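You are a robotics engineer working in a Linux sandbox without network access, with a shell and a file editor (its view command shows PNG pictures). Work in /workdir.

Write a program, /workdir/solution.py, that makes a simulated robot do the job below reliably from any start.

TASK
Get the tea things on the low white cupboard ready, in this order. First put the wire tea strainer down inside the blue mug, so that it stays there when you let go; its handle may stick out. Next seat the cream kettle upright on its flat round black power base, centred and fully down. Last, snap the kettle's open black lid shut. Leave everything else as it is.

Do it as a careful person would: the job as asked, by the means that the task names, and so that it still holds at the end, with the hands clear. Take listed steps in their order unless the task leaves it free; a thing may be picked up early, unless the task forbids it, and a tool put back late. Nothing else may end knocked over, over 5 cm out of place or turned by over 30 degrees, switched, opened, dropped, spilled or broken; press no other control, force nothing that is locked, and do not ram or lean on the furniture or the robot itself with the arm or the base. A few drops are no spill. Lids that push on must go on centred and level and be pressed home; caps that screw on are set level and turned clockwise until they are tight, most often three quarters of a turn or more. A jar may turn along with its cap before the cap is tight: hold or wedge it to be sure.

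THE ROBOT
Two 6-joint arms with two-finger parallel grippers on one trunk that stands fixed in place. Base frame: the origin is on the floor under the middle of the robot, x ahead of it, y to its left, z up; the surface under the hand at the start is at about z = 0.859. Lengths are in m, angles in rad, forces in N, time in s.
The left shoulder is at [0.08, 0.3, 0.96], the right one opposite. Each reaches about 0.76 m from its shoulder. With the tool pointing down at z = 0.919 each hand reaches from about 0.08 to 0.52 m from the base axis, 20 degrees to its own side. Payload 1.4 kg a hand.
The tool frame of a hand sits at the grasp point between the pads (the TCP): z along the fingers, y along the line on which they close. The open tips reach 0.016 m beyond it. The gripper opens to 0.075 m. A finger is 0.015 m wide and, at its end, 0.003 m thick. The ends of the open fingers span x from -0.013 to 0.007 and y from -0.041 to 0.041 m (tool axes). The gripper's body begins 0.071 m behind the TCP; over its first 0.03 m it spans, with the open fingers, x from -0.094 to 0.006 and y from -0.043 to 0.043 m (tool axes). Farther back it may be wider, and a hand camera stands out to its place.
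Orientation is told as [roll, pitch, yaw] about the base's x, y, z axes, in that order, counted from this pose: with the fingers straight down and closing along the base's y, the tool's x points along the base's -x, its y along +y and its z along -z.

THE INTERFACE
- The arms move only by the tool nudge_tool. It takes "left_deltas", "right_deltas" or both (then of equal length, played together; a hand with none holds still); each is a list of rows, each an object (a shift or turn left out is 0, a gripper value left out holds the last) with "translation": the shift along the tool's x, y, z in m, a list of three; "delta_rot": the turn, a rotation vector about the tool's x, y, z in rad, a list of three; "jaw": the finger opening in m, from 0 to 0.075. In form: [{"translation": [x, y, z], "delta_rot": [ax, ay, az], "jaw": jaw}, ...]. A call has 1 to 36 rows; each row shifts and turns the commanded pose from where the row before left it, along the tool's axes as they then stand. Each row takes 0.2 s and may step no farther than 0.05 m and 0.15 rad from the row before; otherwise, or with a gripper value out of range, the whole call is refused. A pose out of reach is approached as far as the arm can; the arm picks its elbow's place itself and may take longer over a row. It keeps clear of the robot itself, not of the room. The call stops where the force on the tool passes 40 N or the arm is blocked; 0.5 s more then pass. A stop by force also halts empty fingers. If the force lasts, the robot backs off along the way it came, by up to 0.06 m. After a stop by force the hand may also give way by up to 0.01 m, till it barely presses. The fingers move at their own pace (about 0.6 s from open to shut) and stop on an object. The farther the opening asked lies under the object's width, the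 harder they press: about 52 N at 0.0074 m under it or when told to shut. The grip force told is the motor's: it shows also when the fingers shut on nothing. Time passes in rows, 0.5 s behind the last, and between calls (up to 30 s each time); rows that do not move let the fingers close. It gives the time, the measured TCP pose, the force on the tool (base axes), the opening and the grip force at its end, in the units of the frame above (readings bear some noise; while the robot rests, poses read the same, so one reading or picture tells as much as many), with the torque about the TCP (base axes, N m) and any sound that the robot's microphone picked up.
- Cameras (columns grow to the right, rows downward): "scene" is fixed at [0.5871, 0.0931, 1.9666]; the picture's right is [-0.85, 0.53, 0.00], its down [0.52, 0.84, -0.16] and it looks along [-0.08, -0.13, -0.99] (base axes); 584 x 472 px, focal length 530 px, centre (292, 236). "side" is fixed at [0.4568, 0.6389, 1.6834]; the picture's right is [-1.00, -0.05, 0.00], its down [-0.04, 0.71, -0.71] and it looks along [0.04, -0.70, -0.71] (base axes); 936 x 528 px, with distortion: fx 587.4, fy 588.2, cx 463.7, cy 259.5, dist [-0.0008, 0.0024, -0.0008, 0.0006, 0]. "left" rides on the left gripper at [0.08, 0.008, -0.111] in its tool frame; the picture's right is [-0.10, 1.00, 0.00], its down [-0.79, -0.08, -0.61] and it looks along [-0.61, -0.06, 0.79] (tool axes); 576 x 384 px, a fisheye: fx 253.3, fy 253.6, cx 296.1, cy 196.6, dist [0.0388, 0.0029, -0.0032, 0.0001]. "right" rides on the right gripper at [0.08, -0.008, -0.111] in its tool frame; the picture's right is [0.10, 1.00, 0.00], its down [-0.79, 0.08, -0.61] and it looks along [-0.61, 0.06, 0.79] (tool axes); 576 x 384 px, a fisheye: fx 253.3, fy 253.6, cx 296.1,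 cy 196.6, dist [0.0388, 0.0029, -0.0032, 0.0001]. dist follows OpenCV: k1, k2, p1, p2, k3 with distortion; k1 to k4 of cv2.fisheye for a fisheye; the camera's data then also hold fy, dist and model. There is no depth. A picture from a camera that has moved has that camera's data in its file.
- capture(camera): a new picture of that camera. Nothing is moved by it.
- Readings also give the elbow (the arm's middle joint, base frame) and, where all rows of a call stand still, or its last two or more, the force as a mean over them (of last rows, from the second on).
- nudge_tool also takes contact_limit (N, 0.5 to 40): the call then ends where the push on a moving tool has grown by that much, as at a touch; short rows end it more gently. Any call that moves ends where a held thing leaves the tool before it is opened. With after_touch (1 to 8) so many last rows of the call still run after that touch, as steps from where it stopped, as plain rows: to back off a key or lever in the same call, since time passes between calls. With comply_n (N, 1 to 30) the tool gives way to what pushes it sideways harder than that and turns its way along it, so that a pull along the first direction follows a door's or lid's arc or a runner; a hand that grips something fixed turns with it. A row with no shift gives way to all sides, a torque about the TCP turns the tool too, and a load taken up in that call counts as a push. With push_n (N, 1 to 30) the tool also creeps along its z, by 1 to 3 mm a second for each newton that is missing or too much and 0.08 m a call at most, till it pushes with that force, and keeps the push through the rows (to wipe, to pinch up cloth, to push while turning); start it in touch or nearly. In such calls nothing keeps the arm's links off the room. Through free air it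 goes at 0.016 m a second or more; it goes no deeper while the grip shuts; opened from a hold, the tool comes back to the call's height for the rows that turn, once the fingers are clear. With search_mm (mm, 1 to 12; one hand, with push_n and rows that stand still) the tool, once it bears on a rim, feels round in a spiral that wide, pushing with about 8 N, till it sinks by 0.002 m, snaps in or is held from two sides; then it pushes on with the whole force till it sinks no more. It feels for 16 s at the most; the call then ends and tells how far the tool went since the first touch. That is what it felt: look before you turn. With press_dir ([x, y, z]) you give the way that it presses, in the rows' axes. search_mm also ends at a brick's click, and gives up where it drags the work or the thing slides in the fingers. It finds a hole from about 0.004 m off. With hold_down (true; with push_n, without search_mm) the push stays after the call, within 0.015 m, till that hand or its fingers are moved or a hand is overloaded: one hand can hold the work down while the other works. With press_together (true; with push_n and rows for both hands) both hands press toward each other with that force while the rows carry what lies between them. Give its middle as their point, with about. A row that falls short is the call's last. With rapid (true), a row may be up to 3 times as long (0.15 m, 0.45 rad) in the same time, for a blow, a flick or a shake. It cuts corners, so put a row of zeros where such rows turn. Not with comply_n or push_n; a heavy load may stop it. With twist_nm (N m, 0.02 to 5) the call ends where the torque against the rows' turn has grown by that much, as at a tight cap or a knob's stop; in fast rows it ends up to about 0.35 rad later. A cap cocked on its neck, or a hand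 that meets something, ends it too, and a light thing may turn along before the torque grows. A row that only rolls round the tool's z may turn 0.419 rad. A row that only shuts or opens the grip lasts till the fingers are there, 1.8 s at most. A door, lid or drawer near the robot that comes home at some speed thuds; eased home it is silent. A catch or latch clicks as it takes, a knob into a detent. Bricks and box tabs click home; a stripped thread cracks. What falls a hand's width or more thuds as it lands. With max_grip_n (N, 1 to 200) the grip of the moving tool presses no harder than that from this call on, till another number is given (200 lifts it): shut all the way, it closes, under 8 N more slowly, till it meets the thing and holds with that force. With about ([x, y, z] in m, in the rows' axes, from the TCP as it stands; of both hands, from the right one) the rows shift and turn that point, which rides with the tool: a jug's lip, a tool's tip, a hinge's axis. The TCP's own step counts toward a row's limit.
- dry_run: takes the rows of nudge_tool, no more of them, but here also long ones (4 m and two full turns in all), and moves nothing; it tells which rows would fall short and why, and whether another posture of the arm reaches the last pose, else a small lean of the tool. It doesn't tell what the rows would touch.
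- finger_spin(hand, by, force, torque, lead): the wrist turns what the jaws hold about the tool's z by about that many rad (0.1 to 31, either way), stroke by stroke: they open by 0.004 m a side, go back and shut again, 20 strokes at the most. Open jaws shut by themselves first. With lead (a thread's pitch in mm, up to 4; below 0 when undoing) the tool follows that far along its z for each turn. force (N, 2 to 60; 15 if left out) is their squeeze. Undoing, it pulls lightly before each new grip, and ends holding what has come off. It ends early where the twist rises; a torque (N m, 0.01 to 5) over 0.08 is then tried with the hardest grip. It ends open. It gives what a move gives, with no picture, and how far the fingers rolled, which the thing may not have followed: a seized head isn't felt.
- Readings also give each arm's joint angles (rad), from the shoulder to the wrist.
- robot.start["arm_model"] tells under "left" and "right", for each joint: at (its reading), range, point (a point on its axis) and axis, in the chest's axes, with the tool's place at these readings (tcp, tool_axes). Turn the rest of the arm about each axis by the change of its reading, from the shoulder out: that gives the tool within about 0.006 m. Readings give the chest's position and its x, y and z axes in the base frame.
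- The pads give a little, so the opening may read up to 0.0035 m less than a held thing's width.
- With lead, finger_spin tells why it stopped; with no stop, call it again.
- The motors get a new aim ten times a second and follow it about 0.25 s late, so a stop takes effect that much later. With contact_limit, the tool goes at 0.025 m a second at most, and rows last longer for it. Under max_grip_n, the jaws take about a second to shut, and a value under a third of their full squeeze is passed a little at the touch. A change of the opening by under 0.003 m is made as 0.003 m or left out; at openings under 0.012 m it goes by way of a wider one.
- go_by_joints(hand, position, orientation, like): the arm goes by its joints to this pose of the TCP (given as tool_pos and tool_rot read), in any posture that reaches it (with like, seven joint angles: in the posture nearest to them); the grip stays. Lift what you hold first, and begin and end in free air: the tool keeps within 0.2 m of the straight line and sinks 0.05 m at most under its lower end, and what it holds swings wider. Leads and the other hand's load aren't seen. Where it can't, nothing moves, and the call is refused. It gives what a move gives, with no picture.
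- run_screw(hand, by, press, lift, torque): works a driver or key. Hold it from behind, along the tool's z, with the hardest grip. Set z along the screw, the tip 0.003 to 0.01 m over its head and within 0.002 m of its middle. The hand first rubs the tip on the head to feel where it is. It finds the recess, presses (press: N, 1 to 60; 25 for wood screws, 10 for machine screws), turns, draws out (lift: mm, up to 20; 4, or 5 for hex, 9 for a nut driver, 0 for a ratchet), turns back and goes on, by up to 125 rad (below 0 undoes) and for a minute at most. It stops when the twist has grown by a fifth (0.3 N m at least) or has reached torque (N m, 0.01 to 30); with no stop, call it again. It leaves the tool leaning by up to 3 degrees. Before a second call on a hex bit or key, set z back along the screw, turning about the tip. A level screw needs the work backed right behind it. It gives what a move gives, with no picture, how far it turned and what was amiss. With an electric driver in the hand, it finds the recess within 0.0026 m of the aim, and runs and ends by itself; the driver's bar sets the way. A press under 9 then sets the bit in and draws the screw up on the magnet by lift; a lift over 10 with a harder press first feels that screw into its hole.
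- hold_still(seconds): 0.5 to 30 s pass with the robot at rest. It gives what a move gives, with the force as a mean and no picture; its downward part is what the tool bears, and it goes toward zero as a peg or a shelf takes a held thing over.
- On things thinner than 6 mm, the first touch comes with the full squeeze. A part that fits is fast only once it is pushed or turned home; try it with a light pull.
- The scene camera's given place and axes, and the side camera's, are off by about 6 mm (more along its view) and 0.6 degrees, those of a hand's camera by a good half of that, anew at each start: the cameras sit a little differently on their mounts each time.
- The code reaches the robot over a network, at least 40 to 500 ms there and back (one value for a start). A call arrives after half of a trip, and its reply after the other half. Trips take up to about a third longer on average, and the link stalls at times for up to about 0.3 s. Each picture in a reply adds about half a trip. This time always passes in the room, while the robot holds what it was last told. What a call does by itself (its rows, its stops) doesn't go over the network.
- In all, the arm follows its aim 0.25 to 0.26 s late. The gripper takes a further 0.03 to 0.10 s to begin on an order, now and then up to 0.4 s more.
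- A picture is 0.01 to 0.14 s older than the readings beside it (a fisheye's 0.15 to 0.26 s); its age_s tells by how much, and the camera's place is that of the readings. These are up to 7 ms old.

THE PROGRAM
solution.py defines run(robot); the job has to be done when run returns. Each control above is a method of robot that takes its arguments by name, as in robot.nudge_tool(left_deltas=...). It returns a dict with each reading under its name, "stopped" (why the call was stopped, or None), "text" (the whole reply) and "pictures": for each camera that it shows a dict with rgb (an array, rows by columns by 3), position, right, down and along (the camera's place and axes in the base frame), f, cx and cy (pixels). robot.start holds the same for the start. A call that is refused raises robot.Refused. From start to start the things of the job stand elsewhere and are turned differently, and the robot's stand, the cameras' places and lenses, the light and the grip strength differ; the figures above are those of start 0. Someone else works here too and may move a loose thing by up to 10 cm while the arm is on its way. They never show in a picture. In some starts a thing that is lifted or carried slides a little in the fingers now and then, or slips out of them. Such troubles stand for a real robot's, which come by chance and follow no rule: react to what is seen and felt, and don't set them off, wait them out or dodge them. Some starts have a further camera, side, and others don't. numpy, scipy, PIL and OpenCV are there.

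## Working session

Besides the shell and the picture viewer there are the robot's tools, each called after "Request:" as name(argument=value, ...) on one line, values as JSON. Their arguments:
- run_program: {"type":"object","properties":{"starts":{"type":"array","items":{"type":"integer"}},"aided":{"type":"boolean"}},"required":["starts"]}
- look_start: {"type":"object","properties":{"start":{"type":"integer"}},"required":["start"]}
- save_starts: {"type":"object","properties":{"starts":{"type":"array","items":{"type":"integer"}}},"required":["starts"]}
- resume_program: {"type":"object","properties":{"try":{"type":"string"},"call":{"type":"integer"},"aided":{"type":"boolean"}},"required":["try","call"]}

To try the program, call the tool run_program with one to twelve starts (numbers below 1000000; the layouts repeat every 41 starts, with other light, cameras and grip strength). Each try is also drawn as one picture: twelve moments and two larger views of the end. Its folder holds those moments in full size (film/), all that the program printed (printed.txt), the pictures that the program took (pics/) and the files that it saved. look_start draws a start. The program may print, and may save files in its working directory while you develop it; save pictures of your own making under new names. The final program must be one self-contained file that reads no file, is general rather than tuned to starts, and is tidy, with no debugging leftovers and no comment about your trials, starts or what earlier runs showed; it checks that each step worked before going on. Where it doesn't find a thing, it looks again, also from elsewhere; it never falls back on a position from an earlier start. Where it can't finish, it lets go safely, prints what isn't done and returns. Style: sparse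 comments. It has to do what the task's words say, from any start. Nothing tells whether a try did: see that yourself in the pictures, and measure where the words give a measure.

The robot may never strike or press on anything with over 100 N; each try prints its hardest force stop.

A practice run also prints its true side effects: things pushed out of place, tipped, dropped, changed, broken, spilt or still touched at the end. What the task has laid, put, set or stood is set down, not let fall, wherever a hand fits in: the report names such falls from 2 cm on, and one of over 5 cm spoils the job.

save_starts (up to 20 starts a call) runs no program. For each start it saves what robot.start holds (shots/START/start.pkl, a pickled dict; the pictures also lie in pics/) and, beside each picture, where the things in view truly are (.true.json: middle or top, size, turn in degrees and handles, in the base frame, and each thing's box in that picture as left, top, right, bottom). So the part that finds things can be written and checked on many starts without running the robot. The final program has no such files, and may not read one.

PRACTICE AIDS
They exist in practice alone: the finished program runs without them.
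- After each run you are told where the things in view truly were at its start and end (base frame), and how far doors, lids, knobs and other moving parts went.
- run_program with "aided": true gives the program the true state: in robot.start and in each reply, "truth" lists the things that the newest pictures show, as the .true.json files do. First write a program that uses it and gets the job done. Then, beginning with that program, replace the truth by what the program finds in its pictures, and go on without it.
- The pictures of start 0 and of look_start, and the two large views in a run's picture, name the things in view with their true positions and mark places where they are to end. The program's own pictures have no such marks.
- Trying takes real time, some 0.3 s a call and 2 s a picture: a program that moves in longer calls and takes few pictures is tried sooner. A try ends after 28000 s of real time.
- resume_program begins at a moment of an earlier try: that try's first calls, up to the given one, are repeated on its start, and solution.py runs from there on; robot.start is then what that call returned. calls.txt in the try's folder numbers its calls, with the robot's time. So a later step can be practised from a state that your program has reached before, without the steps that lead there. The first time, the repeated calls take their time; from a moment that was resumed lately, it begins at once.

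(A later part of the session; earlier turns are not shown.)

View /workdir/runs/073_start64/film.png

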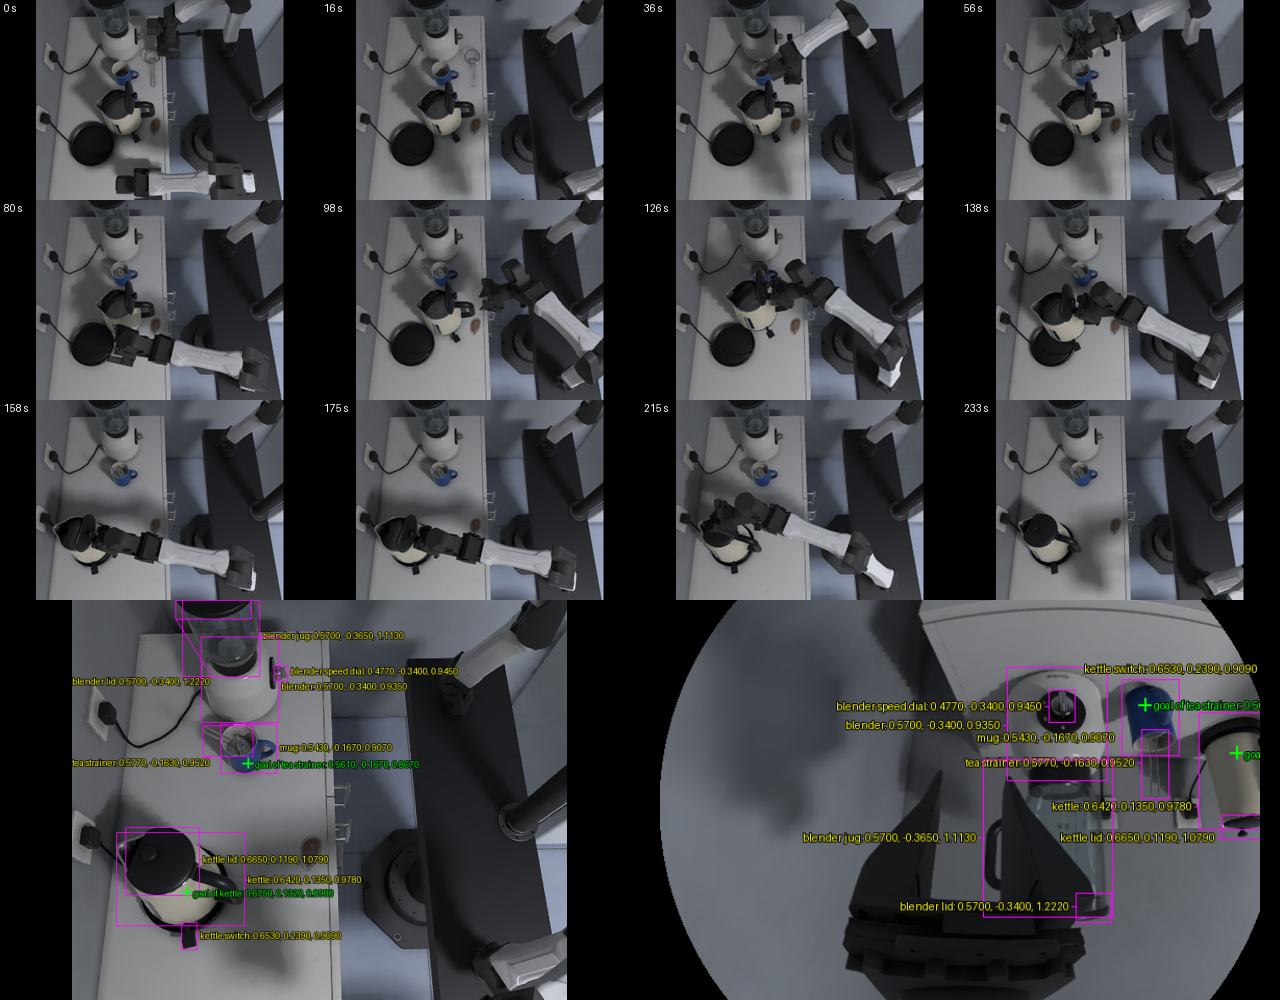

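View /workdir/runs/073_start66/film.png

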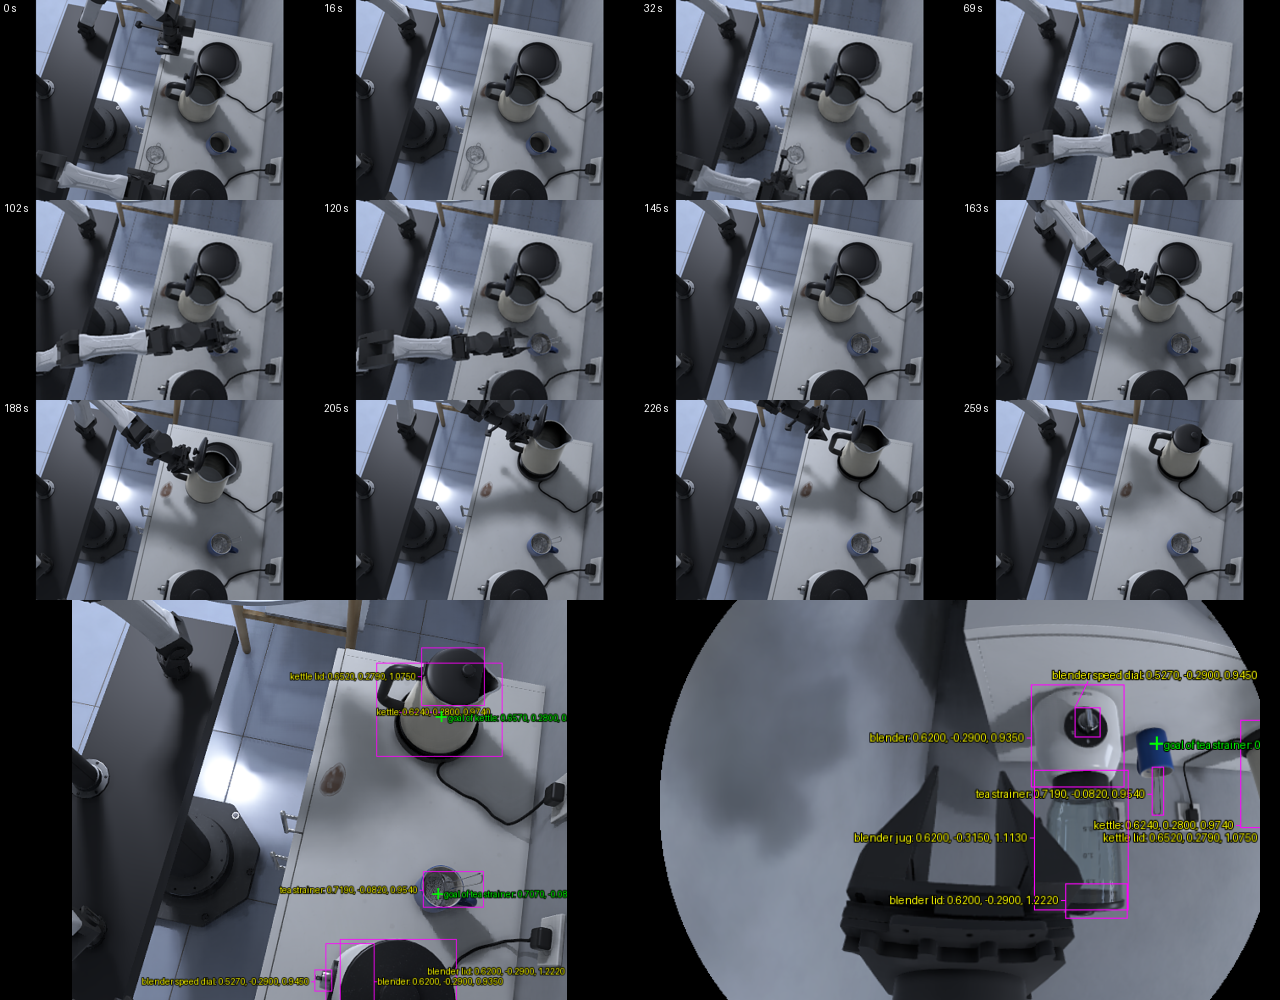

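```bash
cd /workdir; tail -c 900 dev/exp24.py; echo; cat runs/065_start5/printed.txt | cut -c1-170 | tail -24; echo ======; cat runs/066_start5/printed.txt | cut -c1-170 | tail -24; ls runs/066_start5 runs/066_start5/pics | head -50
```

```text
); hand='left'
    try:
        B.look('scene'); B.find(*THINGS); c=B.sight.where('base')[:3,3]+SEAT*UP; true_base(B,'start')
        a=c+[0.008,-0.037,0]
        T,=plan_line(B,hand,[a],0.03,np.arange(-0.3,0.31,0.1))
        B.travel(hand,shifted(T,0.04*UP),0.03); B.look(hand); B.settle(hand,shifted(T,0.008*UP),0.002,TIPS); B.look(hand); B.settle(hand,shifted(T,-0.002*UP),0.002,TIPS,2)
        B.grip(hand,0.0); print('jaw',B.sight.jaw[hand]); true_base(B,'pinched')
        for p in ([0,-0.005,0.03],[-0.005,-0.04,0.05],[-0.01,-0.08,0.05],[-0.01,-0.11,0.04],[-0.01,-0.125,0.02]):
            T,=plan_line(B,hand,[a+p],0.03,np.arange(-0.7,0.1,0.1)); B.slide(hand,T); true_base(B,str(p)); B.look(hand)
        B.grip(hand,0.03); true_base(B,'let go'); B.slide(hand,shifted(B.tool(hand),0.05*UP))
        B.go_home('left'); true_base(B,'back')
    except Trouble as e: print('TROUBLE',e)
    pad()

  TRUE 0.00 None ([0.717, 0.209, 0.871], 82.0, 0) tip [0.713 0.272 0.875] F [2.3, -0.1, 8.0]
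  TRUE 0.12 None ([0.717, 0.209, 0.871], 82.0, 0) tip [0.689 0.275 0.875] F [6.0, -0.8, 8.6]
  TRUE 0.25 None ([0.711, 0.211, 0.871], 85.0, 0) tip [0.667 0.276 0.874] F [7.9, -1.1, 7.1]
  TRUE 0.38 None ([0.693, 0.217, 0.871], 92.0, 0) tip [0.642 0.276 0.873] F [5.1, -2.0, 6.0]
  TRUE 0.50 None ([0.677, 0.225, 0.871], 100.0, 0) tip [0.618 0.278 0.873] F [9.3, -1.2, 6.0]
  TRUE 0.62 None ([0.664, 0.241, 0.871], 114.0, 0) tip [0.593 0.277 0.873] F [8.8, -1.7, 4.1]
  TRUE 0.75 None ([0.649, 0.265, 0.872], 133.0, 0) tip [0.569 0.275 0.873] F [11.7, -2.3, 2.4]
  TRUE 0.88 None ([0.68, 0.274, 0.871], 168.0, 0) tip [0.532 0.279 0.862] F [3.7, -1.7, 1.5]
  TRUE 1.00 None ([0.68, 0.274, 0.871], 168.0, 0) tip [0.505 0.286 0.859] F [9.1, -1.0, 2.2]
6 t49 s find  DOUBT base
7 t49 s find 
  TRUE pulled tip [0.31  0.423 1.109] F [0.3, 0.0, -3.5]
plan 1.0 0.0 0.72 0.0
8 t56 l stroke 
  TRUE 0.00 None ([0.68, 0.274, 0.871], 168.0, 0) tip [0.671 0.275 0.874] F [1.4, -0.3, 9.2]
  TRUE 0.00 None ([0.68, 0.274, 0.871], 168.0, 0) tip [0.671 0.274 0.875] F [1.2, -0.3, 9.0]
  TRUE 0.17 None ([0.68, 0.274, 0.871], 168.0, 0) tip [0.676 0.268 0.874] F [-3.9, 0.0, 6.9]
  TRUE 0.33 None ([0.68, 0.274, 0.871], 168.0, 0) tip [0.68  0.258 0.875] F [-5.3, 1.1, 8.0]
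  TRUE 0.50 None ([0.68, 0.274, 0.871], 168.0, 0) tip [0.684 0.251 0.874] F [-8.3, 1.5, 7.3]
  TRUE 0.67 None ([0.68, 0.274, 0.871], 168.0, 0) tip [0.688 0.243 0.874] F [-6.5, 1.2, 8.0]
  TRUE 0.83 None ([0.68, 0.274, 0.871], 168.0, 0) tip [0.692 0.237 0.875] F [-2.7, 0.8, 7.6]
  TRUE 1.00 None ([0.68, 0.274, 0.871], 168.0, 0) tip [0.695 0.233 0.875] F [-2.6, 1.8, 7.8]
  TRUE back tip [0.309 0.421 1.112] F [2.6, 0.7, 3.7]
                                                                                                                                                                          
======
  TRUE start tip [0.31  0.423 1.109] F [0.2, -0.2, -0.4]
plan 0.89 0.0 0.88
2 t62 l run 
3 t69 l run 
jaw 0.0038
  TRUE pinched ([0.682, 0.284, 0.871], 163.0, 0) tip [0.684 0.235 0.877] F [7.5, -2.3, 1.8]
plan 0.72 -0.4 0.84
  TRUE [0, -0.005, 0.03] ([0.681, 0.297, 0.88], 153.0, 6) tip [0.674 0.237 0.895] F [-1.4, -0.5, -1.9]
4 t77 l run  DOUBT base
plan 0.9 -0.4 0.8
  TRUE [-0.005, -0.04, 0.05] ([0.68, 0.264, 0.887], 153.0, 12) tip [0.674 0.202 0.912] F [3.9, 0.6, -2.6]
5 t82 l run  DOUBT base
plan 0.87 -0.4 0.8
  TRUE [-0.01, -0.08, 0.05] ([0.673, 0.214, 0.897], 153.0, 19) tip [0.671 0.154 0.931] F [7.2, -0.5, -1.9]
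6 t86 l run  DOUBT base
plan 0.52 -0.7 0.76
  TRUE [-0.01, -0.11, 0.04] ([0.676, 0.204, 0.891], 158.0, 15) tip [0.671 0.126 0.926] F [3.6, -0.4, 0.3]
7 t91 l run  DOUBT base
plan -1.03 -0.7 0.4
  TRUE [-0.01, -0.125, 0.02] ([0.684, 0.194, 0.872], 165.0, 0) tip [0.67  0.111 0.899] F [7.1, -1.4, -1.2]
8 t96 l run  DOUBT base
  TRUE let go ([0.684, 0.193, 0.871], 166.0, 0) tip [0.673 0.108 0.905] F [5.0, -1.0, -1.0]
  TRUE back tip [0.313 0.421 1.112] F [-0.5, 0.2, -0.5]
                                                                                                                                                                          
runs/066_start5:
calls.txt
film
film.png
p01.pkl
p02.pkl
p03.pkl
p04.pkl
p05.pkl
p06.pkl
p07.pkl
p08.pkl
pics
printed.txt
solution.py
v01.jpg
v02.jpg
v03.jpg
v04.jpg
v05.jpg
v06.jpg
v07.jpg
v08.jpg

runs/066_start5/pics:
048_scene.json
048_scene.png
052_scene.json
052_scene.png
053_scene.json
053_scene.png
057_left.json
057_left.png
064_left.json
064_left.png
067_scene.json
067_scene.png
069_scene.json
069_scene.png
071_left.json
071_left.png
073_scene.json
073_scene.png
075_left.json
075_left.png
077_scene.json
077_scene.png
079_left.json
079_left.png
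081_scene.json
```

View /workdir/runs/066_start5/film.png

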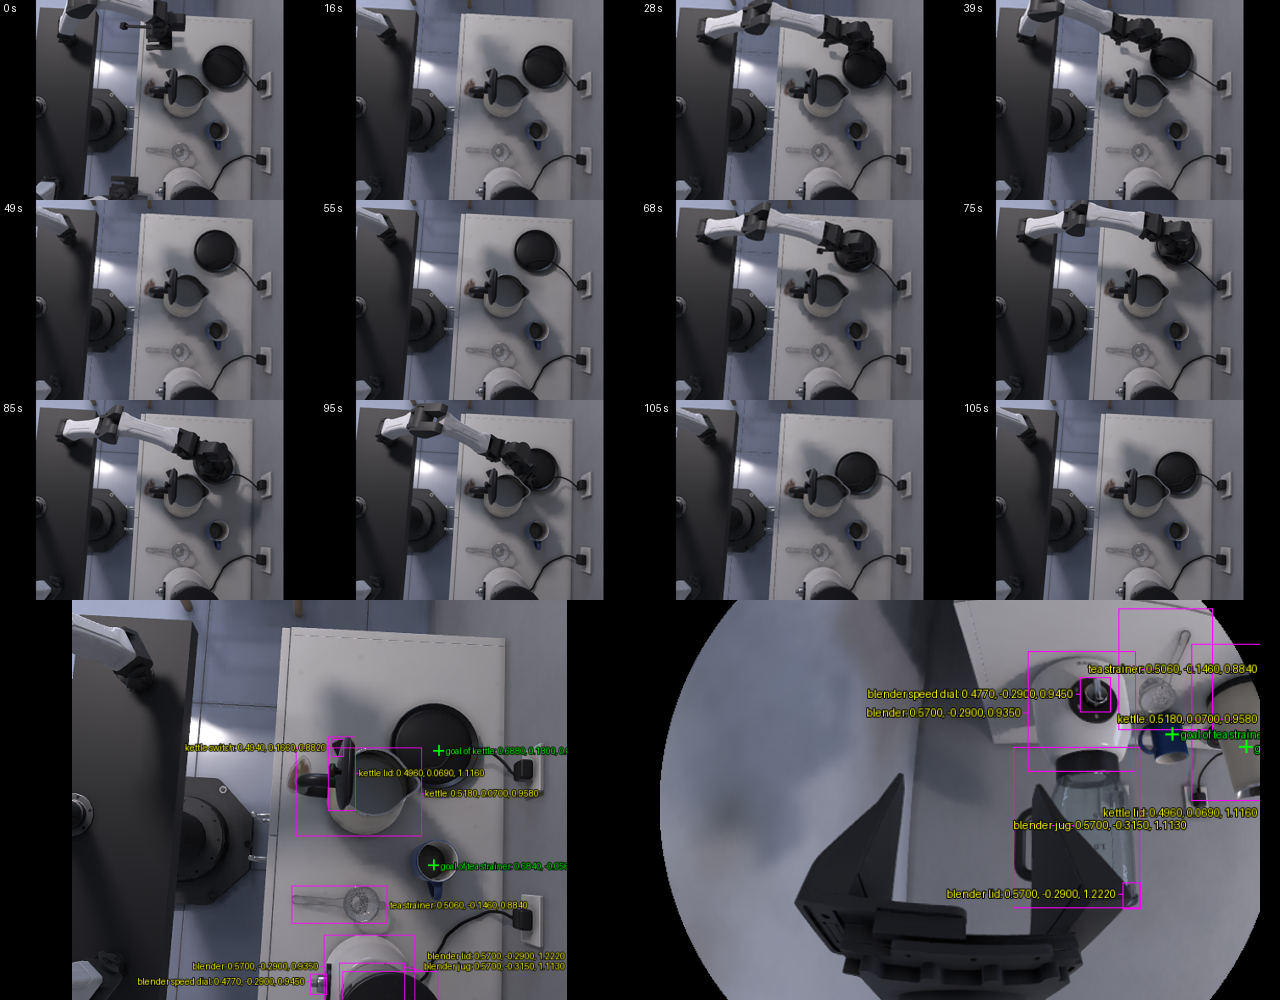

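```bash
cd /workdir; cmp solution.py runs/073_start72/solution.py && echo "same as tested"; grep -n "^import\|^from" solution.py; grep -n -i "open(\|pickle\|imwrite\|truth\|debug\|todo\|start [0-9]\|\.save" solution.py; grep -c "print(" solution.py; python -m pyflakes solution.py 2>&1 | head -3
```

```text
same as tested
3:import cv2
4:import numpy as np
5:from scipy.spatial.transform import Rotation
9
python3.13: No module named pyflakes
```

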